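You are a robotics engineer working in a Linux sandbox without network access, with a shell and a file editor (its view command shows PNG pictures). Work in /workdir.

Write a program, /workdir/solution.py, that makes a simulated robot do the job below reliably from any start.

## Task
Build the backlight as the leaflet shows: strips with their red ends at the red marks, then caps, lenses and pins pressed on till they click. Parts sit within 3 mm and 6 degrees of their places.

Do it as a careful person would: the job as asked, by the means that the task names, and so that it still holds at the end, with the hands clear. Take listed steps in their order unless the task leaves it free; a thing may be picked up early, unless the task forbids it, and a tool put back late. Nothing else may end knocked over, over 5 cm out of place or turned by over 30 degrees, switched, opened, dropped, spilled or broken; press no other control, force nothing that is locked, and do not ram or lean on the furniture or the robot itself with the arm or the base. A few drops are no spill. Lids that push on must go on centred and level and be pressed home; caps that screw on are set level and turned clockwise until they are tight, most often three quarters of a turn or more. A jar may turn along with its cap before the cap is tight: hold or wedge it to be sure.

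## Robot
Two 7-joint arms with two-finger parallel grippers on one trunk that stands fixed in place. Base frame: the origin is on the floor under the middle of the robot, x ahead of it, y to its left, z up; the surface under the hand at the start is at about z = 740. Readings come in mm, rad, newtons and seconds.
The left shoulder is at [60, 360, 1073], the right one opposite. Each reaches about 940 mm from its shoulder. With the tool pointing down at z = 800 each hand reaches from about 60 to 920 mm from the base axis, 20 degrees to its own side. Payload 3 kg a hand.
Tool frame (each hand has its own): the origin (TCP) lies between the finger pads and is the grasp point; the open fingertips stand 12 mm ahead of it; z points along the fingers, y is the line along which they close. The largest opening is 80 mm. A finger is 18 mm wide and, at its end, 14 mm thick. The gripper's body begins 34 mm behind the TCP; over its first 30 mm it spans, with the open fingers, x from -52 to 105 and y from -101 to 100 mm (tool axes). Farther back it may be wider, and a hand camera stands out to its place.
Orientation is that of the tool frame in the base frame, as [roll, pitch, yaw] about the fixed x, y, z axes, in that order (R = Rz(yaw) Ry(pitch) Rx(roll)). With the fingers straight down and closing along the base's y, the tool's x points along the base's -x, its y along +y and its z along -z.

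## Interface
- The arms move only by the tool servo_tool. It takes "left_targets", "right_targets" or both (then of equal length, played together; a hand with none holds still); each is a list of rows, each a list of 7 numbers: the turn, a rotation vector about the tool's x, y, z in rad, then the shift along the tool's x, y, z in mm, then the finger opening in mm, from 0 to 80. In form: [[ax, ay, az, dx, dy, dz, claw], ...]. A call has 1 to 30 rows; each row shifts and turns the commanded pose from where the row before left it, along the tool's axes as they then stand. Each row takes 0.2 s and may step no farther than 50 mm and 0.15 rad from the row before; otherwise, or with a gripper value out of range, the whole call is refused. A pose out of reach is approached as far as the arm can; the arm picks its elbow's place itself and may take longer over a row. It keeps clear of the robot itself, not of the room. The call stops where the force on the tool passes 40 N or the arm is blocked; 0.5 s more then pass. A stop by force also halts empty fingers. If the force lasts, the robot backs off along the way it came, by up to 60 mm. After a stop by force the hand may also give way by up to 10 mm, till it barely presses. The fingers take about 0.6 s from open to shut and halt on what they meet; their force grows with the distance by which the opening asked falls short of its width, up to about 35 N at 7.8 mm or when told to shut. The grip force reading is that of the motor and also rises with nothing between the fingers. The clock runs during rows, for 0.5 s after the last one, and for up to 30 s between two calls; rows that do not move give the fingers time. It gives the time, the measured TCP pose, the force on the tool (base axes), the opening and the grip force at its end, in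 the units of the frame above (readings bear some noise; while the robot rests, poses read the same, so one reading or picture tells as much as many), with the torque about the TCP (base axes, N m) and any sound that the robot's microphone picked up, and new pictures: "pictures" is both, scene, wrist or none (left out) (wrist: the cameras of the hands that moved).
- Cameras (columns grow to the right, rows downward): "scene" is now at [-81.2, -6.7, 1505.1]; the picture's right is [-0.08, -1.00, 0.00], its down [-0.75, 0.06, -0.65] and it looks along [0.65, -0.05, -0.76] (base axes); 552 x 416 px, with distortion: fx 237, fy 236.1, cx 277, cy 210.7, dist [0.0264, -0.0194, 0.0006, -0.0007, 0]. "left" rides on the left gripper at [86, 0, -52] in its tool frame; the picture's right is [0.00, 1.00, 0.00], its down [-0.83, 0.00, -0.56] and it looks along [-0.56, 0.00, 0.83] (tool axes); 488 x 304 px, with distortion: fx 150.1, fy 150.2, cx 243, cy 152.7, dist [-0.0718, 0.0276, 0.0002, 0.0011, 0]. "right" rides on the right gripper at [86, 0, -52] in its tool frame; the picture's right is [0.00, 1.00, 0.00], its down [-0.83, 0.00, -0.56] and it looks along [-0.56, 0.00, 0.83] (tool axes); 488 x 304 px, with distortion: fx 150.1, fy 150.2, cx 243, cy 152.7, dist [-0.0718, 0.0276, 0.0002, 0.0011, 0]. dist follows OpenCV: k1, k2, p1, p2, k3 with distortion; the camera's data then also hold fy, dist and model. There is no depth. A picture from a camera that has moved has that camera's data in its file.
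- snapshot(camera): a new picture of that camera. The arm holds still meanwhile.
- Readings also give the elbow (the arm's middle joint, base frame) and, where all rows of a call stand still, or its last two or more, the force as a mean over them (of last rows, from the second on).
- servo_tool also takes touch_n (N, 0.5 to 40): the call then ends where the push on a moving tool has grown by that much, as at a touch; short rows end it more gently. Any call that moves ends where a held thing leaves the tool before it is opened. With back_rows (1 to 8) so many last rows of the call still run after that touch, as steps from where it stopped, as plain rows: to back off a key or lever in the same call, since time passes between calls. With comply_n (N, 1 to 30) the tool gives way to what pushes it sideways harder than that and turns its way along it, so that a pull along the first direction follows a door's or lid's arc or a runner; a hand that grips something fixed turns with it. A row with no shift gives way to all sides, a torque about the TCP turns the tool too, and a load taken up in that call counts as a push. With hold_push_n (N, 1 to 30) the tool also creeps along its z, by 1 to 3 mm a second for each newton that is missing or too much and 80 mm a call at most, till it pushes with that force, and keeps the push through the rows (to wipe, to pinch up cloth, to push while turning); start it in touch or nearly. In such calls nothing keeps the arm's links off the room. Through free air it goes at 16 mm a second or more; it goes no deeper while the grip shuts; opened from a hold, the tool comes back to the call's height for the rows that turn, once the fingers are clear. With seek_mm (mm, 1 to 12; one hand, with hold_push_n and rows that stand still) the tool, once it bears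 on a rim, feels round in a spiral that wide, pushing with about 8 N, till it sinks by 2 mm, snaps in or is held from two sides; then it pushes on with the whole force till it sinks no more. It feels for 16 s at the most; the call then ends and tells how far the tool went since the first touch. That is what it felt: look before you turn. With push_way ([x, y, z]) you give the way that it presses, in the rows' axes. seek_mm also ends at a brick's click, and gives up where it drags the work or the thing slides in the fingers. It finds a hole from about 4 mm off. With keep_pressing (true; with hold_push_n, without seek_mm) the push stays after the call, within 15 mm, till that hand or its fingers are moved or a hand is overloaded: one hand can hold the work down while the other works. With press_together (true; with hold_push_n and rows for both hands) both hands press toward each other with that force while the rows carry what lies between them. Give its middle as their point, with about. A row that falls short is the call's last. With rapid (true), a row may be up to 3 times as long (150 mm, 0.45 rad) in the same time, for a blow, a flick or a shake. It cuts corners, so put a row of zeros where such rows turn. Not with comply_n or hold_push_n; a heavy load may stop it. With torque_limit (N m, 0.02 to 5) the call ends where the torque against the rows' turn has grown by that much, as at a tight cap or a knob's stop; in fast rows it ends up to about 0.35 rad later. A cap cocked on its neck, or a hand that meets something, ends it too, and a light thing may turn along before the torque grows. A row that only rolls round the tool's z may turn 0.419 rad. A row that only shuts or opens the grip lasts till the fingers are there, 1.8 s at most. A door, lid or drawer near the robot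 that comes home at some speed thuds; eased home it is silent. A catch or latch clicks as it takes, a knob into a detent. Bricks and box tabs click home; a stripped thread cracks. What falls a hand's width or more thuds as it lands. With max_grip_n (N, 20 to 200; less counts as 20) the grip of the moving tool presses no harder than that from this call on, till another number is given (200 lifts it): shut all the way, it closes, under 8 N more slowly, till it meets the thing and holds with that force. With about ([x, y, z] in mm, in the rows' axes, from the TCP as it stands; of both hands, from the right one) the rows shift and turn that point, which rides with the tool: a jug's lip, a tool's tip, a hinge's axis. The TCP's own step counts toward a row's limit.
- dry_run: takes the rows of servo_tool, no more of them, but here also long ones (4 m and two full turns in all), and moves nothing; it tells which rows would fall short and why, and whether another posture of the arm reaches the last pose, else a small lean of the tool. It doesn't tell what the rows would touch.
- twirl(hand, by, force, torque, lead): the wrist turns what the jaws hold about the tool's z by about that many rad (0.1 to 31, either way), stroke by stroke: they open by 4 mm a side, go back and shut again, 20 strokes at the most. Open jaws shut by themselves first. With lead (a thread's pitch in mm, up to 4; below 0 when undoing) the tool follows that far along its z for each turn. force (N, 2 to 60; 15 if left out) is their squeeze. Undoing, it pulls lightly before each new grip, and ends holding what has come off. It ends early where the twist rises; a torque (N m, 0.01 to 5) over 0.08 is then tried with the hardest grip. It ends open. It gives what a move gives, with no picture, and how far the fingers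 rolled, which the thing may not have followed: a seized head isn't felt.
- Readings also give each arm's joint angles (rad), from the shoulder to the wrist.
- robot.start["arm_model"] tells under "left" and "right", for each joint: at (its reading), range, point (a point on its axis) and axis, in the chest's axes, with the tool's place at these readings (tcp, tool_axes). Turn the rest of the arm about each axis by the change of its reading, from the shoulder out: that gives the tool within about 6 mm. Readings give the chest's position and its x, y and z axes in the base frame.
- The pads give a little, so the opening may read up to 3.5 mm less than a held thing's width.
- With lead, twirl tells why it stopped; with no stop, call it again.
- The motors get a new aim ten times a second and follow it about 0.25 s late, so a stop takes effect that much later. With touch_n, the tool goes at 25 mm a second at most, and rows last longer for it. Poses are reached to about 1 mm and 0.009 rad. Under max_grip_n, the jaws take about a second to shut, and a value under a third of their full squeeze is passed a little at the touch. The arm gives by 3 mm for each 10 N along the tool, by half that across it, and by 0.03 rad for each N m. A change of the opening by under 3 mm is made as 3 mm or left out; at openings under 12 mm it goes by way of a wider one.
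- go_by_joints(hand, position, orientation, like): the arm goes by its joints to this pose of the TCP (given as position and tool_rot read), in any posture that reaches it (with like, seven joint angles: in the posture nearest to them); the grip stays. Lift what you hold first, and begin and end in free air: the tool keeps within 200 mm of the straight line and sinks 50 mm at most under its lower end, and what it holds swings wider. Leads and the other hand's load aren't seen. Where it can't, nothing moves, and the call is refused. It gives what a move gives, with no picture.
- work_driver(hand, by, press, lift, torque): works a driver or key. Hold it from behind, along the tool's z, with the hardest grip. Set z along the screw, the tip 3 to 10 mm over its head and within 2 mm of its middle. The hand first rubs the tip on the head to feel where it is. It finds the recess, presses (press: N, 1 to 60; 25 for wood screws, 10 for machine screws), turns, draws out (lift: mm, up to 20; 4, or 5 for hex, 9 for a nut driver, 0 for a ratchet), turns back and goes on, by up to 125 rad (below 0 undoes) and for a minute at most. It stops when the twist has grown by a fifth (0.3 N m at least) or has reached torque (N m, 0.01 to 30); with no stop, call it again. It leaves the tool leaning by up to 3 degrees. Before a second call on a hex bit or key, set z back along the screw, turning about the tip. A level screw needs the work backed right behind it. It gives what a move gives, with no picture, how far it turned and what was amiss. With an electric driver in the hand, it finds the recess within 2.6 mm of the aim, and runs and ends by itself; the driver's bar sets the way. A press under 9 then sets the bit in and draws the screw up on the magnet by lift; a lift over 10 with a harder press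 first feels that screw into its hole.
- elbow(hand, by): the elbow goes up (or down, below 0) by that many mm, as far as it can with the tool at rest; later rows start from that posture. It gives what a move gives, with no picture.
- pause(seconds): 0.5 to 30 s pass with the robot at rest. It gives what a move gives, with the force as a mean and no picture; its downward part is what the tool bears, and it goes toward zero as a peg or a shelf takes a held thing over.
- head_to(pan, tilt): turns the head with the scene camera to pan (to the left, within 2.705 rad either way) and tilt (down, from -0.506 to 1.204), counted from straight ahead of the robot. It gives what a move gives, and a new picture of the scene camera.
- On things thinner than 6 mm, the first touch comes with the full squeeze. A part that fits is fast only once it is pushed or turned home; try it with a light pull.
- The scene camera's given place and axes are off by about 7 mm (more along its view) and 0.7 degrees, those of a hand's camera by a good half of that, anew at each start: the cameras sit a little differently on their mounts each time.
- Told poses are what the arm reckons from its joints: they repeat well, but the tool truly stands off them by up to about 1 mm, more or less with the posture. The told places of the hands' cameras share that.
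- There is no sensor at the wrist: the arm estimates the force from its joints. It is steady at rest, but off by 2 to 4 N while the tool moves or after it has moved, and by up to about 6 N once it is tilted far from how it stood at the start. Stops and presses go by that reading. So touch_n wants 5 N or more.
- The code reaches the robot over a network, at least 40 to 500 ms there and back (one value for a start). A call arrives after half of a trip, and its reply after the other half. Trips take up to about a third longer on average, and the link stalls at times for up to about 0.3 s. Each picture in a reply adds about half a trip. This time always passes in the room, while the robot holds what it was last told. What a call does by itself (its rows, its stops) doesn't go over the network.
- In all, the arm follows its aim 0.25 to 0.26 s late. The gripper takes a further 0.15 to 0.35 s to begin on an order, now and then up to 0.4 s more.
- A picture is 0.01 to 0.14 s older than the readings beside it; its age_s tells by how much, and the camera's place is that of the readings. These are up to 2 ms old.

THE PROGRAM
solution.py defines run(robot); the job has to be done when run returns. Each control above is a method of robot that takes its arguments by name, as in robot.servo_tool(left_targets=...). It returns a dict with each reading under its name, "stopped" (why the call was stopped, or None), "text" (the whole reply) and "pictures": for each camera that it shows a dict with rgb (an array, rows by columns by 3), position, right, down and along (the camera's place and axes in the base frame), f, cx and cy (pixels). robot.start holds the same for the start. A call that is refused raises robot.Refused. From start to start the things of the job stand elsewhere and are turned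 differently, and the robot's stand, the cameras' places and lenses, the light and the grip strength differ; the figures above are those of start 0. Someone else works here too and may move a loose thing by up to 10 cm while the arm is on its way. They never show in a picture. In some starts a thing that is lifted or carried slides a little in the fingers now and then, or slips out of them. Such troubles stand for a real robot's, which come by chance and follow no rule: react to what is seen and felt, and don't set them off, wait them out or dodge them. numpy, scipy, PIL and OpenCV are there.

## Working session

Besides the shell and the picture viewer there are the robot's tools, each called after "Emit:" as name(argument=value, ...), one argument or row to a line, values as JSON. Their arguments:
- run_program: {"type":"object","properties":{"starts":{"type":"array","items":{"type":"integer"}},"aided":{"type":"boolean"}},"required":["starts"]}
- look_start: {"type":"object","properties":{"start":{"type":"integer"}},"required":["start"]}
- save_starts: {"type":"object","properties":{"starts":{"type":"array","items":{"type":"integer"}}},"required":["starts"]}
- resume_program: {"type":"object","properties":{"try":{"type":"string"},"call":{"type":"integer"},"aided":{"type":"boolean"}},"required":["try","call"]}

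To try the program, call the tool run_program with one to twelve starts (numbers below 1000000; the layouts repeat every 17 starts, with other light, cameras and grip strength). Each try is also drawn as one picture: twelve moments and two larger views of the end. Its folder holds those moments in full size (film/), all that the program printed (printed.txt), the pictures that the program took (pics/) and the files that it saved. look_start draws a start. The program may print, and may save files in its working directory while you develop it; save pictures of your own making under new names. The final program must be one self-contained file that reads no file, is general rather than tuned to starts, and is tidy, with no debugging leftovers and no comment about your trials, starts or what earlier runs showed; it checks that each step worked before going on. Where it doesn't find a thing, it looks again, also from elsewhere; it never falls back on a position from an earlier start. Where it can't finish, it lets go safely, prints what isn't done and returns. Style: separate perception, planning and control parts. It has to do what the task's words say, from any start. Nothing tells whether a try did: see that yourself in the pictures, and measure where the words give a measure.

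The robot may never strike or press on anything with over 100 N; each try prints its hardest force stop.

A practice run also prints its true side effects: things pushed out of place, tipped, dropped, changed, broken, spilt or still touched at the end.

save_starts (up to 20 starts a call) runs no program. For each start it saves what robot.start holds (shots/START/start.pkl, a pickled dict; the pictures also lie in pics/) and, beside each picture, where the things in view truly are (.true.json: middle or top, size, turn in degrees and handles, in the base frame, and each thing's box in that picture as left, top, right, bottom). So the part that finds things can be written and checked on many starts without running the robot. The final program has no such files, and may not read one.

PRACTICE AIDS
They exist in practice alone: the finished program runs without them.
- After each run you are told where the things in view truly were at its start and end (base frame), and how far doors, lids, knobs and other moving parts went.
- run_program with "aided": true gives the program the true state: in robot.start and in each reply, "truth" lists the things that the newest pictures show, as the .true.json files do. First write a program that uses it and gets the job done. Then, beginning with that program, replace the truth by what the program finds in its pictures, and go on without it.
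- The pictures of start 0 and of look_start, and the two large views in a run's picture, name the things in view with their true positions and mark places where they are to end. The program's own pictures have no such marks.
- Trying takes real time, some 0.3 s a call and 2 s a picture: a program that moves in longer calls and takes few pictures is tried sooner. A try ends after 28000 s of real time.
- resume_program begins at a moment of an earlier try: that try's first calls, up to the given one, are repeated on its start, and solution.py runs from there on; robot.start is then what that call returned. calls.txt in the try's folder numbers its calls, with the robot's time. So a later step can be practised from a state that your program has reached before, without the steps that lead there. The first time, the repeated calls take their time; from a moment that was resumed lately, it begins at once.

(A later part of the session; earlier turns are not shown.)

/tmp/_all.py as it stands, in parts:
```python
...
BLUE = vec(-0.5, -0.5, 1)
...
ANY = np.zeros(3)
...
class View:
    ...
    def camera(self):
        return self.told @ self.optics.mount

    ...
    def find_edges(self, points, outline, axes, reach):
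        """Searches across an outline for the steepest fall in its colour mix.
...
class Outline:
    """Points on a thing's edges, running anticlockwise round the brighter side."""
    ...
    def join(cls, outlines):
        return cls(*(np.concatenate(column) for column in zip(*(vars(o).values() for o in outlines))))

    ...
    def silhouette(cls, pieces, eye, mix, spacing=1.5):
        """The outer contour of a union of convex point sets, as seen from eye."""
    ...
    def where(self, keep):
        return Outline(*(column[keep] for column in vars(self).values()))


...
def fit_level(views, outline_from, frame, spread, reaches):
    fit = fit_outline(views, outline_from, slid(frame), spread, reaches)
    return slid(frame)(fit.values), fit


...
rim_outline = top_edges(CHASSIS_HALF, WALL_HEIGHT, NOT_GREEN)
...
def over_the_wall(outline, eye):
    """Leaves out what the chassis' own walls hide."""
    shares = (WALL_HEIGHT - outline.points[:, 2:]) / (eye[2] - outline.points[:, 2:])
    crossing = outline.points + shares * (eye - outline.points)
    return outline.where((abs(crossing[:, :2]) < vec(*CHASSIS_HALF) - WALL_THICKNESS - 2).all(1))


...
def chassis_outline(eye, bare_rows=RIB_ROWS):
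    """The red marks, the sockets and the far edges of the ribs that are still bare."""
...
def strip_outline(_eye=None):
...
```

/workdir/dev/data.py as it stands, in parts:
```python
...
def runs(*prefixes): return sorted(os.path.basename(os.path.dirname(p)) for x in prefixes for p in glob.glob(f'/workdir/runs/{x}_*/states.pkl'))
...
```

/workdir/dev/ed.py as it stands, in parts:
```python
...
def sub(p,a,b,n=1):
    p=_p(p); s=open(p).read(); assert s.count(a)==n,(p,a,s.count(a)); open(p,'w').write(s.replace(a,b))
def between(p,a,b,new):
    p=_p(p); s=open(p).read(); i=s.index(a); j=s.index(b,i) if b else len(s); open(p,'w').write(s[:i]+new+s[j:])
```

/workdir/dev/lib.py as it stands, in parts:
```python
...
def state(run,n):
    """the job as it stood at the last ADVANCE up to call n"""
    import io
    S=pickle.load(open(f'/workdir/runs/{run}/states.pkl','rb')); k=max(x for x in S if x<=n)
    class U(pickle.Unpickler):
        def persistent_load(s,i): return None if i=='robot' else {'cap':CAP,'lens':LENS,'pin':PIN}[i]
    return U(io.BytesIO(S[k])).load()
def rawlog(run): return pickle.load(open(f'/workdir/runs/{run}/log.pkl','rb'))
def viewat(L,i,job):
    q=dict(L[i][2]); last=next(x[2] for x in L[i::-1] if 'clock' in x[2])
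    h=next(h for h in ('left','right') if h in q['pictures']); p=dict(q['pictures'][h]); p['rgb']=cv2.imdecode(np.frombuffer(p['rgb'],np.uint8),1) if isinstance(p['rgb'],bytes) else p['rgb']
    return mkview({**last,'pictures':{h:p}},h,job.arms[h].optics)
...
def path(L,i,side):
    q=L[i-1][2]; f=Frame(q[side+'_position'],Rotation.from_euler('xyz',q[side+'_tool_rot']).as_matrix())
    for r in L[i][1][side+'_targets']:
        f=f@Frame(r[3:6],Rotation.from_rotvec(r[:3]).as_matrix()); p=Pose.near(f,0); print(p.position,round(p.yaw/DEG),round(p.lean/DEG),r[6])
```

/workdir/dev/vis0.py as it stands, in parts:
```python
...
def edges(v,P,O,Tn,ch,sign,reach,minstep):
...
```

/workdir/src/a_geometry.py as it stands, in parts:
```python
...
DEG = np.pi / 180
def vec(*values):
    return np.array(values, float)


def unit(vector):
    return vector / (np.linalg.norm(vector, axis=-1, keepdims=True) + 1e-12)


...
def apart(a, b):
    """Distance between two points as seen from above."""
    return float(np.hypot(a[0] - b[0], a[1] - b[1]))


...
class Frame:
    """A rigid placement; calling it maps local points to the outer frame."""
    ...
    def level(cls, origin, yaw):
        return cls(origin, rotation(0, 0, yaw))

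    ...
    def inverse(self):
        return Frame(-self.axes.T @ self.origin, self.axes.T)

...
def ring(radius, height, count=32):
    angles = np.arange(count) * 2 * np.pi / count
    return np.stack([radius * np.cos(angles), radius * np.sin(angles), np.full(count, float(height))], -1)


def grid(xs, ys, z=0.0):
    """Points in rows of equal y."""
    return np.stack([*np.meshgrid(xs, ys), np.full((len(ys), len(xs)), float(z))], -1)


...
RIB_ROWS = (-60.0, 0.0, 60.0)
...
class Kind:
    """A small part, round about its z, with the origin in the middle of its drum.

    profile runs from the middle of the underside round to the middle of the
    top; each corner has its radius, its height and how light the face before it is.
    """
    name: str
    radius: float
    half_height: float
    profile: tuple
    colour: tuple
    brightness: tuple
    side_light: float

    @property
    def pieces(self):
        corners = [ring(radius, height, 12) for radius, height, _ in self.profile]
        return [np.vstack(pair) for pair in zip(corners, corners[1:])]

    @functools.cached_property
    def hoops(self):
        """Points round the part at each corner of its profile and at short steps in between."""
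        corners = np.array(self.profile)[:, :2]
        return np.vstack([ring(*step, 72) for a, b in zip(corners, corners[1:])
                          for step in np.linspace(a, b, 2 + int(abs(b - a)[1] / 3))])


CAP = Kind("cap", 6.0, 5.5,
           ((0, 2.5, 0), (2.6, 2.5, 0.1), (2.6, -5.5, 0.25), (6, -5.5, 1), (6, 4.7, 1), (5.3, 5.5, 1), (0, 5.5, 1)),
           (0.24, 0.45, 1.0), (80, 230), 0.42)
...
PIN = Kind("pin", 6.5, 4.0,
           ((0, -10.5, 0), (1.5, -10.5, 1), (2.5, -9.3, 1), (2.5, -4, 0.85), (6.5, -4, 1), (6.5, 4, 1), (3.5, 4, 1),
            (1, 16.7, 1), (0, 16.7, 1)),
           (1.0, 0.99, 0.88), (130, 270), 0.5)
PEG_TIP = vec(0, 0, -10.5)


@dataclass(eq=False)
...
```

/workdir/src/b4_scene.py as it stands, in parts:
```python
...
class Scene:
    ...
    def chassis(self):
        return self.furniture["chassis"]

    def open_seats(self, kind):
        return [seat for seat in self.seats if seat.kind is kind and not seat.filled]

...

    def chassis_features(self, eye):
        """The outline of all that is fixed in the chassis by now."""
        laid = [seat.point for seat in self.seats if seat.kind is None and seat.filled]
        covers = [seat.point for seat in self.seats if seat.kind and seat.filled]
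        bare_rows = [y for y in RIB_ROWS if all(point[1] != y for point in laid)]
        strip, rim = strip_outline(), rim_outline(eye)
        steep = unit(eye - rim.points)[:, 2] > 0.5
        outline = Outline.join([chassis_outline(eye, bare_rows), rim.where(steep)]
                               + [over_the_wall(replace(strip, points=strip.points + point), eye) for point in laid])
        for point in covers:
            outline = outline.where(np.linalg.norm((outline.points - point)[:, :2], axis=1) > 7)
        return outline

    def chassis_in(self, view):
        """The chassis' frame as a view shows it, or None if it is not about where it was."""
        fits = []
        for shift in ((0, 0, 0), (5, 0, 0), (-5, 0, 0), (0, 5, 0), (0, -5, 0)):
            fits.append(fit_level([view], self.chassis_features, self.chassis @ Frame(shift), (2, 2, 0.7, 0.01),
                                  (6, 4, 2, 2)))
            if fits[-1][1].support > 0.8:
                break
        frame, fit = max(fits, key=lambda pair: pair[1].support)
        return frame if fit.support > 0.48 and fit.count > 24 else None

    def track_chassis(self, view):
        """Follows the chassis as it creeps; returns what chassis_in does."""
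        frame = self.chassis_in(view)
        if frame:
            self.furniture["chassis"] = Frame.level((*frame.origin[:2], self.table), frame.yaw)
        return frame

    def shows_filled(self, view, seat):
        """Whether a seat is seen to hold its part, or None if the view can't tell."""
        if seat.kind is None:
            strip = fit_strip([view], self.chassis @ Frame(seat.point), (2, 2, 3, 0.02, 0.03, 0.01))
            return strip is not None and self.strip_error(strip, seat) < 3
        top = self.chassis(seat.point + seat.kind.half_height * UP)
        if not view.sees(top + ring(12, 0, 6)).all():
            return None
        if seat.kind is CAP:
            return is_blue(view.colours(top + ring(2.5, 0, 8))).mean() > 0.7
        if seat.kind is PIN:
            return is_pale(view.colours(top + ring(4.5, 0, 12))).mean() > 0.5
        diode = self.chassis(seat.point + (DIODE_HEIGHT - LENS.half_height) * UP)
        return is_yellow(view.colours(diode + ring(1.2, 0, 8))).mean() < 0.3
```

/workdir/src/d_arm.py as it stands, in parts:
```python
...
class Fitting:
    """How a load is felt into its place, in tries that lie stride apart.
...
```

```bash
cd /workdir; cat src/d_arm.py; cat dev/lib.py; cat dev/mk.sh dev/xj.py dev/xd.py
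```

```text
# =============================================================================
# Control
# =============================================================================

class Setback(Exception):
    """A step did not work; the job takes stock and tries again."""


@dataclass(frozen=True)
class Fitting:
    """How a load is felt into its place, in tries that lie stride apart.

    It has found the way in once force has sunk it to entry above the place,
    or by give below a touch close to that.  push then presses it home.
    """
    entry: float
    force: float
    stride: float
    give: float = np.inf
    push: float = 0.0


ON_STUDS = Fitting(2.0, 9, 0.9)
IN_HOLDER = Fitting(3.8, 5, 1.4)
ON_SEAT = {CAP: Fitting(3.0, 13, 1.2, push=27), LENS: Fitting(2.2, 13, 1.2, push=27),
           PIN: Fitting(4.8, 14, 1.2, give=0.45, push=21)}


@dataclass
class Load:
    """What a hand holds: a strip (part None) or a part, with its frame in the tool's."""
    part: Part
    hold: Frame
    transfer: Transfer

    @property
    def points(self):
        return self.hold(np.vstack(self.part.kind.pieces if self.part else STRIP_PIECES))


class Arm:
    """One arm: turns routes of poses into rows and keeps its latest readings."""

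    LONGEST_ROW = 47.0
    WIDEST_TURN = 0.14
    SETTLING_ROWS = 3
    PRESS_STEP, GIVE_SIDEWAYS, OUTWARD_CREEP = 2.0, 0.08, 0.08
    SEARCH = ((0, 0), (1, 0), (-1, 0), (0, 1), (0, -1), (2, 0), (-2, 0), (1, 1), (-1, -1), (1, -1), (-1, 1))

    def __init__(self, robot, side):
        self.robot, self.side = robot, side
        self.optics, self.reach = Optics(), Reach(robot.start, side)
        self.reading = robot.start
        self.claw = min(self.opening, 80.0)
        self.load = None
        self.clicked = False
        self._start_afresh()

    @property
    def tool(self):
        turn = Rotation.from_euler("xyz", self.reading[f"{self.side}_tool_rot"])
        return Frame(self.reading[f"{self.side}_position"], turn.as_matrix())

    @property
    def opening(self):
        return float(self.reading[f"{self.side}_opening"])

    @property
    def force(self):
        return vec(*self.reading[f"{self.side}_contact_force"])

    @property
    def stands(self):
        """Where the tool is, as against where it was sent."""
        return Pose.near(self.tool, self.pose.yaw)

    @property
    def load_points(self):
        return self.load.points if self.load else np.zeros((0, 3))

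    def _start_afresh(self):
        """After a stop, the next rows start from where the tool stands."""
        self.aim = self.tool
        roll = self.reach.mirror * self.reading[f"{self.side}_joint angles"][6]
        self.pose = Pose.near(self.aim, self.reach.outward(self.aim.origin) + roll)

    def move(self, *route, claw=None, pace=LONGEST_ROW, rest=0, pictures=None, **options):
        """Follows the route and then rests for some rows; returns why it stopped, or None."""
        self.claw = self.claw if claw is None else float(np.clip(claw, 0, 80))
        steps, here = [], self.pose
        for goal in route:
            if not np.allclose([*goal.position, goal.yaw, goal.lean], [*here.position, here.yaw, here.lean],
                               rtol=0, atol=1e-4):
                steps += here.steps_to(goal, pace, self.WIDEST_TURN)
                here = goal
        steps += [None] * max(rest, not steps)
        for first in range(0, len(steps), 30):
            rows = []
            for pose in steps[first:first + 30]:
                row = Frame() if pose is None else self.aim.inverse() @ pose.frame
                rows.append([*Rotation.from_matrix(row.axes).as_rotvec().tolist(), *row.origin.tolist(), self.claw])
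                if pose is not None:
                    self.aim, self.pose = pose.frame, pose
            if pictures and first + 30 >= len(steps):
                options["pictures"] = pictures
            self.reading = self.robot.servo_tool(**{f"{self.side}_targets": rows}, **options)
            stopped = self.reading["stopped"] or ("out of reach" if "out of reach" in self.reading["text"] else None)
            heard = str(self.reading.get("heard"))
            self.clicked = (self.clicked or "snap" in heard or "click" in heard) and "pop" not in heard
            if stopped:
                self._start_afresh()
            if self.load and self.opening < 3:
                self.load = None
                raise Setback(f"the {self.side} hand lost its load")
            if stopped:
                return stopped
        return None

    def travel(self, route, **options):
        """Follows a route through free air and makes sure that the tool has arrived."""
        for _ in range(3):
            if len(route) > 1 and self.reach.swivel(self.tool, self.reading[f"{self.side}_elbow"]) > 25 * DEG:
                self.reading = self.robot.elbow(hand=self.side, by=300)
            stopped = self.move(*route, rest=self.SETTLING_ROWS, **options)
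            if stopped and stopped != "out of reach":
                raise Setback(f"the {self.side} arm stopped on its way: {stopped}")
            miss = route[-1].frame.inverse() @ self.tool
            if np.linalg.norm(miss.origin) < 2.5 and Rotation.from_matrix(miss.axes).magnitude() < 0.025:
                return
            if np.linalg.norm(miss.origin) > 25:
                break
            self.move(rest=self.SETTLING_ROWS)
            self._start_afresh()
            route = route[-1:]
        raise Setback(f"the {self.side} arm did not arrive")

    def look(self, route, **options):
        """Follows a route and returns the hand camera's view from its end."""
        self.travel(route, pictures="wrist", **options)
        pictures = self.reading["pictures"]
        if self.side not in pictures:
            pictures = self.robot.snapshot(camera=self.side)["pictures"]
        return View(pictures[self.side], self.optics, self.tool, self.opening, self.load_points)

    def rise(self, height):
        """Goes straight up, out of any touch."""
        self.move(self.pose.raised(height), pace=20, rest=self.SETTLING_ROWS)
        self._start_afresh()

    def lower(self, goal, beyond=0.0):
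        """Goes down to the goal, or that far beyond it, unless it touches first.

        The way is corrected by what the tool now stands off its aim, and ends
        in a straight descent.  Returns how far above the goal the tool ends.
        """
        stands = self.stands
        aim = Pose(goal.position + self.pose.position - stands.position,
                   goal.yaw + self.pose.yaw - stands.yaw, goal.lean + self.pose.lean - stands.lean)
        above = aim.raised(0.7 * max(0.0, self.pose.position[2] - aim.position[2]))
        stopped = self.move(above, aim.raised(-beyond), pace=4, rest=1, touch_n=6)
        # The force reading drifts while the tool moves, so an early stop is tried once more.
        if stopped and self.height_over(goal) > 3:
            self.move(self.pose.raised(-self.height_over(goal) - beyond), pace=3, rest=1, touch_n=6)
        return self.height_over(goal)

    def height_over(self, pose):
        return self.tool.origin[2] - pose.position[2]

    def take(self, part, transfer):
        """From above the pick, goes down and shuts the fingers on a part or a strip."""
        if self.lower(transfer.pick, transfer.spare) > 2:
            raise Setback("the fingers met something on their way down")
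        hold = Frame(self.tool.inverse()(transfer.pick.position) * (1, 0, 1)) @ transfer.hold
        self.move(claw=0, rest=2)
        if self.opening < 3 or transfer.seating and not -4.5 < self.opening - transfer.width < 1:
            self.release(transfer.opening)
            raise Setback("the fingers did not find what was seen")
        self.load = Load(part, hold, transfer)

    def release(self, opening):
        self.load = None
        self.move(claw=opening, rest=1)
        self.rise(30)

    def press(self, force, floor):
        """From a touch, presses straight down until it clicks, the push has that force or the tool is at floor.

        The arm tends outward as it presses, so it is held back and gives way to what it feels from the side.
        """
        inward = -self.OUTWARD_CREEP * heading(self.reach.outward(self.pose.position))
        for _ in range(14):
            if self.clicked or self.force[2] >= force or self.height_over(floor) < 0:
                return
            aside = self.GIVE_SIDEWAYS * self.force * (1, 1, 0)
            if self.move(self.pose.moved(self.PRESS_STEP * (inward - UP) + aside)):
                return

    def ease_off(self):
        """Takes back the push."""
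        self.move(self.stands, pace=8, rest=1)

    def drag(self, start, end):
        """From above start, sets the fingertips on a part and draws it along."""
        self.lower(start, beyond=4)
        self.move(self.pose.moved(end.position - start.position), pace=4, rest=1, hold_push_n=6)
        self.rise(30)

    def feel_in(self, put, fitting):
        """Sets the load down at put and round about it; returns the pose at which it went in, or None."""
        self.clicked = False
        for x, y in self.SEARCH:
            goal = put.moved(fitting.stride * rotation(0, 0, put.yaw) @ vec(x, y, 0))
            touch = min(self.lower(goal, beyond=1), fitting.entry + 2)
            sunk = goal.raised(max(fitting.entry, touch - fitting.give))
            self.press(fitting.force, sunk)
            if self.clicked or self.height_over(sunk) < 0:
                return goal
            self.ease_off()
            self.rise(6)
        return None
import glob,pickle,json,sys,time
_src=''.join(open(f).read() for f in sorted(glob.glob('/workdir/src/*.py')))
open('/tmp/_all.py','w').write(_src)
sys.path.insert(0,'/tmp')
from _all import *
import _all; sys.modules['solmod']=_all
np.set_printoptions(precision=2, suppress=True, linewidth=170)
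def mkview(r,h,optics): return View(r['pictures'][h],optics,Frame(r[h+'_position'],Rotation.from_euler('xyz',r[h+'_tool_rot']).as_matrix()),r[h+'_opening'])
def truth(s):
    things={}
    for c in ('scene','left','right'):
        for t in json.load(open(f'/workdir/shots/{s}/pics/000_{c}.true.json'))['things']: things[(t['name'],tuple(t['centre']))]=t
    return list(things.values())
def draw(view,items,k=3,crop=None):
    im=cv2.resize(view.rgb.clip(0,255).astype(np.uint8),None,fx=k,fy=k,interpolation=cv2.INTER_CUBIC)
    for j,(frame,of) in enumerate(items):
        o=of(frame.inverse()(view.camera.origin)); P=frame(o.points)
        if not len(P): continue
        vis,found,n,off=view.find_edges(P,o,frame.axes,2); px=view.project(P)
        for p,a,b,d in zip(px,vis,found,off):
            if a: cv2.circle(im,tuple(((p+.5)*k*16).astype(int).tolist()),16,(0,255,0) if b and abs(d)<.7 else (255,0,255),-1,cv2.LINE_AA,4)
    if crop is not None:
        c=view.project(crop[0]); r=crop[1]
        im=cv2.getRectSubPix(im,(int(2*r*k),int(2*r*k)),tuple(((c+.5)*k).tolist()))
    return im
def sheet(ims,cols,path='/workdir/v/a.png'):
    H=max(i.shape[0] for i in ims);W=max(i.shape[1] for i in ims)
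    ims=[cv2.copyMakeBorder(i,0,H-i.shape[0],0,W-i.shape[1],0) for i in ims]
    while len(ims)%cols: ims.append(ims[0]*0)
    cv2.imwrite(path,np.vstack([np.hstack(ims[i:i+cols]) for i in range(0,len(ims),cols)])[...,::-1])
def loadlog(run):
    L=pickle.load(open(glob.glob(f'/workdir/runs/{run}*/log.pkl')[0],'rb'))
    for n,k,q in L:
        for p in q['pictures'].values():
            if isinstance(p['rgb'],bytes): p['rgb']=cv2.imdecode(np.frombuffer(p['rgb'],np.uint8),1)
    return L

def views(L,optics):
    out={}; last=None
    for i,(n,k,q) in enumerate(L):
        if 'clock' in q: last=q
        for h in ('left','right'):
            if h in q['pictures']: out[i,h]=mkview({**last,'pictures':q['pictures']},h,optics[h])
    return out
from scipy.optimize import least_squares
def dims(V,model,par,sig={},reaches=(3,2,1.5,1.5)):
    """model(p,view)->[(frame,outline)] with a point count that is stable under small changes"""
    names=list(par); x=np.array([par[n] for n in names],float); x0=x.copy(); S=np.array([sig.get(n,3.) for n in names])
    for reach in reaches:
        J=[];M=[];G=[]
        for v in V:
            items=model(dict(zip(names,x)),v); alts=[model(dict(zip(names,x+1e-4*e)),v) for e in np.eye(len(x))]
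            for j,(f,o) in enumerate(items):
                if not len(o.points) or any(len(a[j][1].points)!=len(o.points) for a in alts): continue
                P=f(o.points); vis,found,n,off=v.find_edges(P,o,f.axes,reach); b=v.project(P)
                J.append(np.array([((v.project(a[j][0](a[j][1].points))-b)*n).sum(1)*1e4 for a in alts]).T[found]); M.append(off[found])
        J=np.vstack(J);M=np.concatenate(M); d=np.zeros(len(x))
        for sc in (1.5,.8,.4,.4):
            w=1/(1+((M-J@d)/sc)**2)/.25; H=(J.T*w)@J+np.diag(1/S**2); d=np.linalg.solve(H,(J.T*w)@M-(x-x0)/S**2)
        x=x+d
    sd=np.sqrt(np.diag(np.linalg.inv(H)))
    print(' '.join(f'{n}={a:.2f}±{b:.2f}' for n,a,b in zip(names,x,sd)),'n',len(M),'med',np.median(abs(M-J@d)).round(2))
    return dict(zip(names,x))

def recal(run):
    """optics, scene after the calibration of a run of the whole job"""
    import os
    c=f'/tmp/cal_{run}.pkl'
    L=loadlog(run)
    if os.path.exists(c): return (L,*pickle.load(open(c,'rb')))
    import re
    D=open(f'/workdir/runs/{run}/detail.txt').read()
    m=re.findall(r'\[(\d+)\|[\d.]+\] SURVEY table ([\d.]+)',D); n,table=int(m[1][0]),float(m[1][1])
    O={h:Optics() for h in ('left','right')}; V=views(L[:n+1],O); V={k:v for k,v in V.items() if k[0]>0}
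    by={h:[v for (i,s),v in V.items() if s==h] for h in O}
    for h in O: balance_colours(by[h][:4],740)
    sc=Scene(); sc.furniture=find_furniture(by['left'][:4]+by['right'][:4],740); sc.table=table
    for h in O: calibrate(by[h],Frame.level((*sc.chassis.origin[:2],table),sc.chassis.yaw))
    sc.survey(by['left']+by['right'])
    pickle.dump((O,sc),open(c,'wb')); return L,O,sc

def state(run,n):
    """the job as it stood at the last ADVANCE up to call n"""
    import io
    S=pickle.load(open(f'/workdir/runs/{run}/states.pkl','rb')); k=max(x for x in S if x<=n)
    class U(pickle.Unpickler):
        def persistent_load(s,i): return None if i=='robot' else {'cap':CAP,'lens':LENS,'pin':PIN}[i]
    return U(io.BytesIO(S[k])).load()
def rawlog(run): return pickle.load(open(f'/workdir/runs/{run}/log.pkl','rb'))
def viewat(L,i,job):
    q=dict(L[i][2]); last=next(x[2] for x in L[i::-1] if 'clock' in x[2])
    h=next(h for h in ('left','right') if h in q['pictures']); p=dict(q['pictures'][h]); p['rgb']=cv2.imdecode(np.frombuffer(p['rgb'],np.uint8),1) if isinstance(p['rgb'],bytes) else p['rgb']
    return mkview({**last,'pictures':{h:p}},h,job.arms[h].optics)
def crop(view,point,r,k,marks=()):
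    im=cv2.resize((view.rgb*view.optics.gain).clip(0,255).astype(np.uint8),None,fx=k,fy=k,interpolation=cv2.INTER_CUBIC)
    for P in marks:
        for p in view.project(np.reshape(P,(-1,3))): cv2.circle(im,tuple(((p+.5)*k*16).astype(int).tolist()),14,(255,0,255),-1,cv2.LINE_AA,4)
    return cv2.getRectSubPix(im,(int(2*r*k),int(2*r*k)),tuple(((view.project(point)+.5)*k).tolist()))

def path(L,i,side):
    q=L[i-1][2]; f=Frame(q[side+'_position'],Rotation.from_euler('xyz',q[side+'_tool_rot']).as_matrix())
    for r in L[i][1][side+'_targets']:
        f=f@Frame(r[3:6],Rotation.from_rotvec(r[:3]).as_matrix()); p=Pose.near(f,0); print(p.position,round(p.yaw/DEG),round(p.lean/DEG),r[6])
#!/bin/bash
# mk.sh [experiment files...] : builds solution.py with the harness
cd /workdir; cat src/*.py dev/harness.py "$@" > solution.py; python3 -m py_compile solution.py && echo built
_DETAIL=[]; _STATES={}; CAP_CLOCK=1300
_LAY={0:(563,-34),1:(501,-53),2:(694,-14),3:(607,89),4:(641,-55),5:(614,-8),6:(570,-6),7:(532,-157),8:(620,20),9:(608,-80),10:(654,39),11:(636,-151),12:(583,1),13:(619,-9),14:(694,-2),15:(612,7),16:(713,-3)}
class _Stop(BaseException): pass
def _f(p): return f'({p.position[0]:.0f},{p.position[1]:.0f},{p.position[2]:.1f} y{p.yaw/DEG:.0f} l{p.lean/DEG:.0f})'
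def _p(p): return 'gone' if p is None else f'{p.kind.name}{p.centre.round(1)} t{p.tilt/DEG:.0f} y{wrap(p.yaw)/DEG:.0f} q{p.quality:.2f}'
def _wrap(cls,name,after=None,before=None):
    f=getattr(cls,name)
    def g(self,*a,**k):
        if before: before(self,*a,**k)
        r=f(self,*a,**k)
        if after: after(self,r,*a,**k)
        return r
    setattr(cls,name,g)
def _layout(rec):
    c=[t for t in rec.start.get('truth') or [] if 'chassis' in t['name']]
    return min(_LAY,key=lambda s:apart(_LAY[s],c[0]['centre'])) if c else None
class _P(_pickle.Pickler):
    def persistent_id(s,o): return 'robot' if isinstance(o,Recorder) else o.name if isinstance(o,Kind) else None
def _dump(job):
    import io
    b=io.BytesIO(); keep=[a.reading for a in job.arms.values()]
    for a in job.arms.values(): a.reading={k:v for k,v in a.reading.items() if k not in('pictures','truth')}
    _P(b).dump(job)
    for a,r in zip(job.arms.values(),keep): a.reading=r
    return b.getvalue()
def _load(data,rec):
    import io
    class U(_pickle.Unpickler):
        def persistent_load(s,i): return rec if i=='robot' else {'cap':CAP,'lens':LENS,'pin':PIN}[i]
    return U(io.BytesIO(data)).load()
def instrument(rec,job):
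    import builtins
    def log(*a):
        _DETAIL.append(f'[{rec.n}|{rec.last.get("clock")}] '+' '.join(map(str,a)))
    rec.say=log
    def loud(*a): builtins.print(f'[{rec.n}|{rec.last.get("clock"):.0f}]',*[str(x).replace('Trying again: ','')[:110] if 'Traceback' not in str(x) else x for x in a]); log('!!',*a)
    globals()['print']=loud
    def near(p):
        T=[t for t in rec.truth or [] if t['name'].split()[-1] in ('cap','lens','pin')]
        if not T or p is None: return ''
        t=min(T,key=lambda t:np.linalg.norm(t['centre']-p.centre)); return f"T {t['name'].split()[-1]} d{(t['centre']-p.centre).round(1)} t{t['tilt']} y{t['yaw']}"
    def surveyed(s,r,views):
        log('SURVEY',round(s.table,1),{n[:3]:(*f.origin[:2].round().astype(int).tolist(),round(f.yaw/DEG)) for n,f in s.furniture.items()},'strips',len(s.strips),{k.name:len(s.loose(k)) for k in (CAP,LENS,PIN)},*[_p(p) for p in s.parts if s.over_chassis(p.centre) or p.quality<0.7])
    def check(s,*a,**k):
        if rec.last.get('clock',0)>rec.cap: raise _Stop()
    rec.cap=rec.last.get('clock',0)+CAP_CLOCK
    _wrap(Job,'advance',before=lambda s,k: (_STATES.__setitem__(rec.n,_dump(s)),log('ADVANCE',k and k.name),check(s)))
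    _wrap(Job,'take_stock',before=check)
    _wrap(Scene,'survey',surveyed)
    _wrap(Scene,'track_chassis',lambda s,r,v: log('  chassis',r and (r.origin.round(1),round(r.yaw/DEG,2))))
    _wrap(Scene,'shows_filled',lambda s,r,v,seat: r or log('  filled?',seat,r))
    _wrap(Job,'inspect',lambda s,r,arm,part: log('INSPECT',arm.side,_p(r[0]),near(r[0] or part)))
    _wrap(Job,'examine',lambda s,r,views,part: log('  examine',len(views),_p(r),'q',rec.q,near(r)))
    _wrap(Scene,'identify',lambda s,r,*a: setattr(rec,'q',[round(float(x.part.quality),2) for x in r]))
    sih=strip_in_hand
    def sih2(view,hold):
        r=sih(view,hold); log('  in hand',r and ((hold.inverse()@r).origin.round(1),(Rotation.from_matrix((hold.inverse()@r).axes).as_rotvec()/DEG).round(1))); return r
    globals()['strip_in_hand']=sih2
    def lowered(s,r,goal,beyond=0):
        log('  lower',s.side,_f(goal),'over',round(r,1),'xy',(s.tool.origin-goal.position)[:2].round(1),'yaw',round((Pose.near(s.tool,goal.yaw).yaw-goal.yaw)/DEG,2),'F',s.force,'touch' if s.reading['stopped'] else '','CLICK'*s.clicked); s.goal=goal
    _wrap(Arm,'lower',lowered)
    _wrap(Arm,'take',lambda s,r,part,tr: log('  grip',s.opening,(s.load.hold if part else s.load.hold.inverse()).origin.round(1),'seating' if tr.seating else f'put lean {tr.put_lean/DEG:.0f}'))
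    st=lambda s: f'F{s.force} over {s.height_over(s.goal):.1f} xy {(s.tool.origin-s.goal.position)[:2].round(1)}'
    mv=Arm.move
    def move(s,*a,**k):
        r=mv(s,*a,**k)
        if getattr(s,'trace',None) is not None: s.trace.append(f"{s.force[2]:.0f}/{np.hypot(*s.force[:2]):.0f}@{s.height_over(s.goal):.1f}"+'!'*s.clicked+'#'*bool(r))
        return r
    Arm.move=move
    def pressed(s,r,f,floor):
        if s.trace: log('  PRESS',f,*s.trace,'xy',(s.tool.origin-s.goal.position)[:2].round(1),'op',s.opening)
        s.trace=None
    _wrap(Arm,'press',pressed,lambda s,*a: setattr(s,'trace',[]))
    _wrap(Arm,'drag',lambda s,r,a,b: log('  DRAG',_f(a),_f(b)))
    _wrap(Job,'press_home',lambda s,r,p: r and log('PRESSED HOME'))
    _wrap(Job,'press_from_above',before=lambda s,*a: log('  FROM ABOVE'))
    _wrap(Job,'seat_part',lambda s,r,arm: log('SEATED',sum(x.filled for x in s.scene.seats)))
    _wrap(Job,'set_down',lambda s,r,arm: log('SET DOWN'))
    _wrap(Job,'lay_strip',lambda s,r,arm: log('LAID'))
def _resumed(rec):
    """the state saved at the moment that a resumed try begins with"""
    import glob
    if rec.start.get('clock',0)<1: return None
    run,call=open('/workdir/dev/resume.txt').read().split()
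    job=_load(_pickle.load(open(glob.glob(f'/workdir/runs/{run}/states.pkl')[0],'rb'))[int(call)],rec); rec.n=int(call)
    for a in job.arms.values(): a.reading=rec.start
    return job
def scenario(rec,job): job.build()
def experiment(rec):
    rec.verbose=False
    job=_resumed(rec) or Job(rec); instrument(rec,job)
    try:
        try: scenario(rec,job)
        finally: job.wind_up()
    except _Stop: print('clock cap')
    except Exception: print(_tb.format_exc())
    open('detail.txt','w').write('\n'.join(_DETAIL)+'\n'); _pickle.dump(_STATES,open('states.pkl','wb'))
CAP_CLOCK=1900
def scenario(rec,job):
    lay=_layout(rec); rng=np.random.default_rng(lay)
    if lay in (5,9,11,15):
        seat_part=Job.seat_part; count={}
        def dropping(s,arm):
            k=arm.load.part.kind; count[k.name]=count.get(k.name,0)+1
            if count[k.name] not in {'cap':(2,),'lens':(2,5,8),'pin':(1,)}[k.name]: return seat_part(s,arm)
            for _ in range(200):
                xy=[(rng.choice([-1,1])*rng.uniform(140,158),rng.choice([-88,-30,30,88])),(rng.uniform(-150,150),rng.uniform(-90,90)),(-22,rng.uniform(22,38))][rng.choice(3,p=(.45,.4,.15))]
                spot=s.scene.chassis((*xy,rng.uniform(38,50))); pose=Pose(spot,arm.reach.outward(spot)+rng.uniform(-1,1))
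                if s.plan()._effort(arm.side,pose,30)<2: break
            arm.travel(s.way(arm,pose))
            arm.release(30); raise Setback(f'DROPPED {k.name} {np.round(xy)}')
        Job.seat_part=dropping
    job.build()
```

```bash
cd /workdir; cat /tmp/trk2.py; echo ------; cat /tmp/trk3.py; echo -----; cat dev/data.py; cat dev/harness.py; ls runs | tail -30
```

```text
import sys; sys.path.insert(0,'/workdir/dev')
from data import *
def agree(sc,v,f):
    o=sc.chassis_features(f.inverse()(v.camera.origin)); vis,found,_,off=v.find_edges(f(o.points),o,f.axes,2)
    hits=found&(abs(off)<0.9); al=abs(o.tangents[:,0])>0.8
    return min(hits[m].sum()/(( vis&m).sum()+4) for m in (al,~al)),(vis&~al).sum()
out=[]; rng=np.random.default_rng(0)
for run in runs('017'):
    L=rawlog(run); D=open(f'/workdir/runs/{run}/detail.txt').read()
    for n in sorted({int(x) for x in re.findall(r'\[(\d+)\|[\d.]+\] +chassis',D)}):
        if not L[n][2]['pictures']: continue
        ch=[t for t in L[n][2].get('truth') or [] if 'chassis' in t['name']]
        if not ch: continue
        job=state(run,n); sc=job.scene; v=viewat(L,n,job)
        side='left' if 'left' in L[n][2]['pictures'] else 'right'
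        op=L[n][2][side+'_opening']
        if L[n][1].get(side+'_targets',[[1]*7])[-1][6]==0 and op>3:
            if op>18: continue
            v.load_boxes=[(vec(-10,-9,0),vec(10,9,22))]
        T=Frame.level((*ch[0]['centre'][:2],sc.table),ch[0]['yaw']*DEG)
        f,fit=fit_level([v],sc.chassis_features,T,(2,2,.7,.01),(6,4,2,2))
        wrong=[]
        for _ in range(10):
            g=T@Frame.level((*rng.uniform(-22,22,2)*(1,rng.choice([.1,1])),0),rng.uniform(-.05,.05))
            f2,fit2=fit_level([v],sc.chassis_features,g,(2,2,.7,.01),(6,4,2,2))
            if apart(f2.origin,f.origin)>1.5: wrong.append(agree(sc,v,f2)[0])
        out.append((run,n,*agree(sc,v,f),max(wrong,default=0),len(wrong),apart(f.origin,T.origin)))
A=np.array([o[2:] for o in out]); print(len(A))
for k,name in enumerate(('support','count','wrong','nwrong','err')): print(name,np.percentile(A[:,k],(0,2,10,50,90,98,100)))
print('margin',np.percentile(A[:,0]-A[:,2],(0,2,10,50)))
for o in sorted(out,key=lambda o:o[2])[:8]: print(o)
for o in sorted(out,key=lambda o:-o[4])[:5]: print(o)
------
import sys; sys.path.insert(0,'/workdir/dev')
from data import *
def agree(feat,v,f):
    o=feat(f.inverse()(v.camera.origin)); vis,found,_,off=v.find_edges(f(o.points),o,f.axes,2)
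    hits=found&(abs(off)<0.9); al=abs(o.tangents[:,0])>0.8
    return min(hits[m].sum()/(( vis&m).sum()+4) for m in (al,~al))
def variant(sc,mix,r):
    def feat(eye):
        ex=[Outline.silhouette([np.vstack([ring(s.kind.radius-r,z) for z in (-s.kind.half_height+1,s.kind.half_height-1)])+s.point],eye,BLUE if s.kind is CAP else mix,spacing=2.5) for s in sc.seats if s.filled and s.kind in (CAP,LENS)]
        return Outline.join([sc.chassis_features(eye)]+[over_the_wall(o,eye) for o in ex])
    return feat
out=[]; rng=np.random.default_rng(0)
for run in runs('017'):
    L=rawlog(run); D=open(f'/workdir/runs/{run}/detail.txt').read()
    for n in sorted({int(x) for x in re.findall(r'\[(\d+)\|[\d.]+\] +chassis',D)}):
        if not L[n][2]['pictures']: continue
        ch=[t for t in L[n][2].get('truth') or [] if 'chassis' in t['name']]
        if not ch: continue
        job=state(run,n); sc=job.scene
        if sum(s.filled for s in sc.seats)<13: continue
        v=viewat(L,n,job)
        side='left' if 'left' in L[n][2]['pictures'] else 'right'
        op=L[n][2][side+'_opening']
        if L[n][1].get(side+'_targets',[[1]*7])[-1][6]==0 and op>3: v.load_boxes=[(vec(-10,-9,0),vec(10,9,22))]
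        T=Frame.level((*ch[0]['centre'][:2],sc.table),ch[0]['yaw']*DEG)
        G=[T@Frame.level((*rng.uniform(-22,22,2)*(1,rng.choice([.1,1])),0),rng.uniform(-.05,.05)) for _ in range(5)]
        row=[]; f0=None
        for feat in (sc.chassis_features,variant(sc,BLUE,0),variant(sc,ANY,0),variant(sc,BLUE,-.3)):
            f,fit=fit_level([v],feat,T,(2,2,.7,.01),(6,4,2,2)); f0=f0 or f
            wrong=[agree(feat,v,f2) for f2 in (fit_level([v],feat,g,(2,2,.7,.01),(6,4,2,2))[0] for g in G) if apart(f2.origin,f.origin)>2]
            c=f.inverse()(v.tool(vec(0,0,10)))*(1,1,0)+13*UP
            row.append((agree(feat,v,f),max(wrong,default=0),apart(f(c),f0(c)),apart(f.origin,T.origin)))
        out.append(row)
A=np.array(out); print(len(A))
for j in range(4):
    print(j,*[f'{name} {np.percentile(A[:,j,k],(0,2,10,50,90,100))}' for k,name in enumerate(('true','wrong','shift','err'))],sep='\n   ')
-----
"""regression sets from the logged runs: close views of loose parts, and surveys"""
import sys; sys.path.insert(0,'/workdir/dev')
from lib import *
import re,os
KINDS={'cap':CAP,'lens':LENS,'pin':PIN}
def parts_of(q): return [t for t in q.get('truth') or [] if t['name'].split()[-1] in KINDS]
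def runs(*prefixes): return sorted(os.path.basename(os.path.dirname(p)) for x in prefixes for p in glob.glob(f'/workdir/runs/{x}_*/states.pkl'))
def closeups(run,every=1):
    L=rawlog(run); D=open(f'/workdir/runs/{run}/detail.txt').read()
    for n in sorted({int(x) for x in re.findall(r'\[(\d+)\|[\d.]+\] INSPECT',D)})[::every]:
        if n>=len(L) or not L[n][2]['pictures']: continue
        job=state(run,n); v=viewat(L,n,job)
        T=[t for t in parts_of(L[n][2]) if np.linalg.norm(t['centre']-v.camera.origin)<160 and v.sees(t['centre']+ring(14,0,8)).all()
           and not any(s.filled and apart(job.scene.chassis(s.point),t['centre'])<4 for s in job.scene.seats)]
        yield n,job,v,T
def surveys(run):
    L=rawlog(run); D=open(f'/workdir/runs/{run}/detail.txt').read(); S=pickle.load(open(f'/workdir/runs/{run}/states.pkl','rb'))
    if not S: return
    for j,n in enumerate(int(x) for x in re.findall(r'\[(\d+)\|[\d.]+\] SURVEY',D)):
        if j==0 or n>=len(L): continue
        first=n<=min(S)
        job=state(run,max(n,min(S)))
        idx=[i for i in range(1,n+1) if L[i][2]['pictures']]
        idx=idx if first else idx[-8:]
        T={}
        for i in idx:
            for t in L[i][2].get('truth') or []:
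                T={k:o for k,o in T.items() if o['name']!=t['name'] or np.linalg.norm(np.subtract(o['centre'],t['centre']))>3}; T[(t['name'],tuple(t['centre']))]=t
        yield n,job,[viewat(L,i,job) for i in idx],list(T.values())


# ---- development harness (not part of the final program) ----
import pickle as _pickle, traceback as _tb, time as _time, os as _os
np.set_printoptions(precision=2, suppress=True, linewidth=170)
import sys as _sys, types as _types
def _expose():
    m=_types.ModuleType('solmod'); _sys.modules['solmod']=m
    for k,v in list(globals().items()):
        if isinstance(v,type) and v.__module__ in (__name__,'solmod') or isinstance(v,_types.FunctionType) and v.__module__==__name__:
            v.__module__='solmod'; setattr(m,k,v)
class Recorder:
    def __init__(s, robot, verbose=True):
        s._r=robot; s.start={'arm_model':_pickle.load(open('/workdir/shots/0/start.pkl','rb'))['arm_model'],**robot.start}; s.Refused=robot.Refused; s.log=[]; s.n=0; s.verbose=verbose; s.truth=robot.start.get('truth'); s.t0=_time.time(); s.last=robot.start
        s._keep('start',{},robot.start)
    def _keep(s,name,k,r):
        q={a:b for a,b in r.items() if a!='pictures'}
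        q['pictures']={c:{**p,'rgb':cv2.imencode('.png',np.asarray(p['rgb']))[1].tobytes()} for c,p in (r.get('pictures') or {}).items()}
        s.log.append((name,k,q))
    def __getattr__(s,name):
        f=getattr(s._r,name)
        def call(**k):
            r=f(**k); s.n+=1; s._keep(name,k,r)
            if r.get('truth'): s.truth=r['truth']
            if 'clock' in r: s.last=r
            extra=[l for l in r['text'].split('\n') if l and not l.startswith(('left_','right_','chest','head','clock','picture','stops so far','left joints allow','right joints allow'))]
            if s.verbose or [l for l in extra if 'changed by as much' not in l and l!='heard: snap']:
                hs=[h for h in ('left','right') if h+'_targets' in k or k.get('hand')==h]
                o={a:b for a,b in k.items() if not a.endswith('_targets')}
                (s.__dict__.get('say') or print)(f'      >',name if name!='servo_tool' else '',*[f"{h[0].upper()}{len(k.get(h+'_targets',[]))} {r[h+'_position']} F{r[h+'_contact_force']} op{r[h+'_opening']}/{r[h+'_grasp_force']}" for h in hs if h+'_position' in r],o or '',' | '.join(extra).replace('the force on the tool changed by as much as was asked; the commanded pose now lies on the row\'s line, as far along as the tool got','TOUCH'))
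            return r
        return call
    def save(s):
        _pickle.dump(s.log,open('log.pkl','wb'))
        print('wall',round(_time.time()-s.t0),'calls',s.n)
def run(robot):
    _expose(); rec=Recorder(robot)
    try: experiment(rec)
    except Exception: print(_tb.format_exc())
    finally: rec.save()
014_start24
014_start26
014_start28
014_start31
015_start17
015_start18
015_start20
015_start23
015_start24
015_start26
015_start28
015_start31
016_start17
016_start18
016_start19
016_start24
016_start26
016_start30
017_start35
017_start37
017_start38
017_start39
017_start40
017_start41
017_start43
017_start45
017_start47
017_start48
017_start49
017_start50
```

```bash
cd /workdir; mkdir -p bak; cp -r src bak/src_017; cat > /tmp/e1.py <<'EOF'
import sys; sys.path.insert(0,'/workdir/dev')
from ed import *
import os; os.chdir('/workdir')
print(open('dev/ed.py').read())
EOF
python3 /tmp/e1.py; grep -h "grip .*put lean" runs/01[4-7]_*/detail.txt | awk '{print $3}' | sort -n | uniq -c | tr '\n' ';' | tr -s ' '; echo; grep -h -B3 "grip .*put lean" runs/017_*/detail.txt | grep -E "examine|grip" | awk '/examine/{k=$4" "$(NF>0?0:0)} /grip/{print $3, k}' | sed -E 's/\[[0-9]+\|[0-9.]+\]//; s/q \[.*//' | awk '{print $1,$2,$(NF-2)}' | sed -E 's/\[[0-9. ]*//' | sort | uniq -c | sort -k3,3 -k2,2n | head -70
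```

```text
def _p(p): return '/workdir/'+(p if '/' in p else 'src/'+p)
def sub(p,a,b,n=1):
    p=_p(p); s=open(p).read(); assert s.count(a)==n,(p,a,s.count(a)); open(p,'w').write(s.replace(a,b))
def between(p,a,b,new):
    p=_p(p); s=open(p).read(); i=s.index(a); j=s.index(b,i) if b else len(s); open(p,'w').write(s[:i]+new+s[j:])

 1 7.3; 1 9.1; 1 9.7; 1 10.1; 1 10.4; 1 10.5; 1 10.6; 4 10.8; 2 10.9; 1 11.0; 3 11.1; 12 11.2; 21 11.3; 5 11.4; 6 11.5; 4 11.6; 2 11.7; 1 13.5; 1 14.4; 1 15.4; 1 15.7; 5 16.3; 7 16.4; 5 16.5; 7 16.6; 2 16.7; 3 16.8; 1 16.9; 1 17.0; 1 26.7;
      1 10.5 capt0
      1 10.8 capt0
      1 9.1 capt180
      1 9.7 capt180
      1 10.1 capt180
      1 10.4 capt180
      1 10.6 capt90
      3 10.8 capt90
      2 10.9 capt90
      1 11.0 capt90
      1 16.3 lenst0
      5 16.4 lenst0
      2 16.5 lenst0
      2 16.6 lenst0
      1 15.4 lenst180
      1 15.7 lenst180
      1 16.3 lenst180
      2 16.5 lenst180
      2 16.6 lenst180
      2 16.7 lenst180
      1 16.8 lenst180
      1 7.3 lenst90
      3 16.3 lenst90
      2 16.4 lenst90
      1 16.5 lenst90
      3 16.6 lenst90
      1 16.8 lenst90
      1 16.9 lenst90
      1 17.0 lenst90
      1 11.7 pint0
      1 11.7 pint115
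      1 13.5 pint65
      7 11.2 pint90
     13 11.3 pint90
      4 11.4 pint90
      5 11.5 pint90
      3 11.6 pint90
      1 14.4 pint90
      1 16.8 pint90
      1 26.7 pint90
```

```bash
cd /workdir; cat > /tmp/e1.py <<'EOF'
import sys; sys.path.insert(0,'/workdir/dev')
from ed import *
# B: chassis tracking
between('b4_scene.py','    def chassis_features(self, eye):','    def shows_filled(self, view, seat):','''    def chassis_features(self, eye):
        """The outline of all that is fixed in the chassis by now."""
        laid = [seat.point for seat in self.seats if seat.kind is None and seat.filled]
        covers = [seat for seat in self.seats if seat.kind and seat.filled]
        bare_rows = [y for y in RIB_ROWS if all(point[1] != y for point in laid)]
        strip, rim = strip_outline(), rim_outline(eye)
        steep = unit(eye - rim.points)[:, 2] > 0.5
        outline = Outline.join([chassis_outline(eye, bare_rows), rim.where(steep)]
                               + [over_the_wall(replace(strip, points=strip.points + point), eye) for point in laid])
        for seat in covers:
            outline = outline.where(np.linalg.norm((outline.points - seat.point)[:, :2], axis=1) > 7)
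        drums = [Outline.silhouette([seat.kind.drum + seat.point], eye, BLUE if seat.kind is CAP else ANY, spacing=2.5)
                 for seat in covers if seat.kind is not PIN]
        return Outline.join([outline] + [over_the_wall(drum, eye) for drum in drums])

    def agreement(self, view, chassis):
        """How well a view bears out a place of the chassis, lengthwise or crosswise, whichever is less."""
        outline = self.chassis_features(chassis.inverse()(view.camera.origin))
        visible, found, _, offsets = view.find_edges(chassis(outline.points), outline, chassis.axes, 2)
        hits, lengthwise = found & (abs(offsets) < 0.9), abs(outline.tangents[:, 0]) > 0.8
        return min(hits[some].sum() / (visible[some].sum() + 4) for some in (lengthwise, ~lengthwise))

    def chassis_in(self, view, scope=6):
        """The chassis' frame as a view shows it, or None if it is not within about scope of where it was."""
        steps = np.arange(-scope, scope + 1, 6)
        shifts = sorted(grid(steps, steps).reshape(-1, 3), key=np.linalg.norm)
        best, found = 0.45, None
        for shift in shifts:
            frame, _ = fit_level([view], self.chassis_features, self.chassis @ Frame(shift), (2, 2, 0.7, 0.01),
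                                 (6, 4, 2, 2))
            agreement = self.agreement(view, frame)
            if agreement > best:
                best, found = agreement, frame
            if best > 0.55:
                break
        return found

    def track_chassis(self, view):
        """Follows the chassis as it creeps; returns what chassis_in does."""
        frame = self.chassis_in(view, 18)
        if frame:
            self.furniture["chassis"] = Frame.level((*frame.origin[:2], self.table), frame.yaw)
        return frame

''')
sub('a_geometry.py','''    @functools.cached_property
    def hoops(self):''','''    @property
    def drum(self):
        """The part's widest stretch, short of its rounded edges."""
        return np.vstack([ring(self.radius, side * (self.half_height - 1)) for side in (-1, 1)])

    @functools.cached_property
    def hoops(self):''')
sub('a_geometry.py','PEG_TIP = vec(0, 0, -10.5)\n','PEG_TIP = vec(0, 0, -10.5)\nSPIKE_TIP = vec(0, 0, 16.7)\n')
# C
sub('d_arm.py','''        if self.opening < 3 or transfer.seating and not -4.5 < self.opening - transfer.width < 1:
''','''        if not (transfer.width - 4.5 if transfer.seating else 3) < self.opening < transfer.width + 1:
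''')
# G
sub('d_arm.py','IN_HOLDER = Fitting(3.8, 5, 1.4)','IN_HOLDER = Fitting(3.3, 5, 1.4)')
EOF
python3 /tmp/e1.py
cat > /tmp/trk4.py <<'EOF'
import sys; sys.path.insert(0,'/workdir/dev')
from data import *
out=[]; rng=np.random.default_rng(0)
for run in runs(*sys.argv[1:]):
    L=rawlog(run); D=open(f'/workdir/runs/{run}/detail.txt').read()
    for n in sorted({int(x) for x in re.findall(r'\[(\d+)\|[\d.]+\] +chassis',D)}):
        if not L[n][2]['pictures']: continue
        ch=[t for t in L[n][2].get('truth') or [] if 'chassis' in t['name']]
        if not ch: continue
        job=state(run,n); sc=job.scene; v=viewat(L,n,job)
        side='left' if 'left' in L[n][2]['pictures'] else 'right'
        op=L[n][2][side+'_opening']
        if L[n][1].get(side+'_targets',[[1]*7])[-1][6]==0 and op>3:
            if op>18 or sc.open_seats(None): v.load_boxes=[(vec(-155,-11,0),vec(155,11,13))]
            else: v.load_boxes=[(vec(-10,-9,0),vec(10,9,22))]
        T=Frame.level((*ch[0]['centre'][:2],sc.table),ch[0]['yaw']*DEG)
        t0=time.time(); f,fit=fit_level([v],sc.chassis_features,T,(2,2,.7,.01),(6,4,2,2)); dt=time.time()-t0
        wrong=[]
        for _ in range(4):
            g=T@Frame.level((*rng.uniform(-22,22,2)*(1,rng.choice([.1,1])),0),rng.uniform(-.05,.05))
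            f2,fit2=fit_level([v],sc.chassis_features,g,(2,2,.7,.01),(6,4,2,2))
            if apart(f2.origin,f.origin)>2: wrong.append(sc.agreement(v,f2))
        out.append((run,n,sum(s.filled for s in sc.seats),sc.agreement(v,f),max(wrong,default=0),apart(f.origin,T.origin),dt))
A=np.array([o[2:] for o in out]); print(len(A))
for lo,hi in ((0,3),(3,9),(9,18),(18,21)):
    B=A[(A[:,0]>=lo)&(A[:,0]<hi)]; print('filled',lo,hi,len(B))
    for k,name in enumerate(('agree','wrong','err','time'),1): print('   ',name,np.percentile(B[:,k],(0,2,10,50,90,98,100)))
for o in sorted(out,key=lambda o:o[3])[:8]: print(o[:3],np.round(o[3:],2))
print()
for o in sorted(out,key=lambda o:-o[4])[:6]: print(o[:3],np.round(o[3:],2))
EOF
(python3 /tmp/trk4.py 017 > /tmp/o1.txt 2>&1 &) ; python3 /tmp/trk4.py 015 016; sleep 20; cat /tmp/o1.txt
```

```text
90
filled 0 3 54
    agree [0.29 0.35 0.43 0.69 0.85 0.87 0.89]
    wrong [0.   0.06 0.1  0.24 0.39 0.66 0.74]
    err [0.19 0.19 0.35 0.79 1.42 1.82 1.92]
    time [0.01 0.01 0.02 0.02 0.03 0.03 0.04]
filled 3 9 36
    agree [0.47 0.52 0.59 0.71 0.82 0.85 0.89]
    wrong [0.   0.   0.08 0.16 0.27 0.33 0.35]
    err [0.28 0.35 0.57 1.28 2.27 2.5  2.52]
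    time [0.02 0.02 0.02 0.03 0.03 0.04 0.05]
filled 9 18 0Traceback (most recent call last):
  File "/tmp/trk4.py", line 27, in <module>
    for k,name in enumerate(('agree','wrong','err','time'),1): print('   ',name,np.percentile(B[:,k],(0,2,10,50,90,98,100)))
                                                                                ~~~~~~~~~~~~~^^^^^^^^^^^^^^^^^^^^^^^^^^^^^^
    return _quantile_unchecked(
        a, q, axis, out, overwrite_input, method, keepdims, weights)
    return _ureduce(a,
                    func=_quantile_ureduce_func,
    ...<5 lines>...
                    overwrite_input=overwrite_input,
                    method=method)
    r = func(a, **kwargs)
    result = _quantile(arr,
                       quantiles=q,
    ...<2 lines>...
                       out=out,
                       weights=wgt)
    slices_having_nans = np.isnan(arr[-1, ...])
                                  ~~~^^^^^^^^^
IndexError: index -1 is out of bounds for axis 0 with size 0
```

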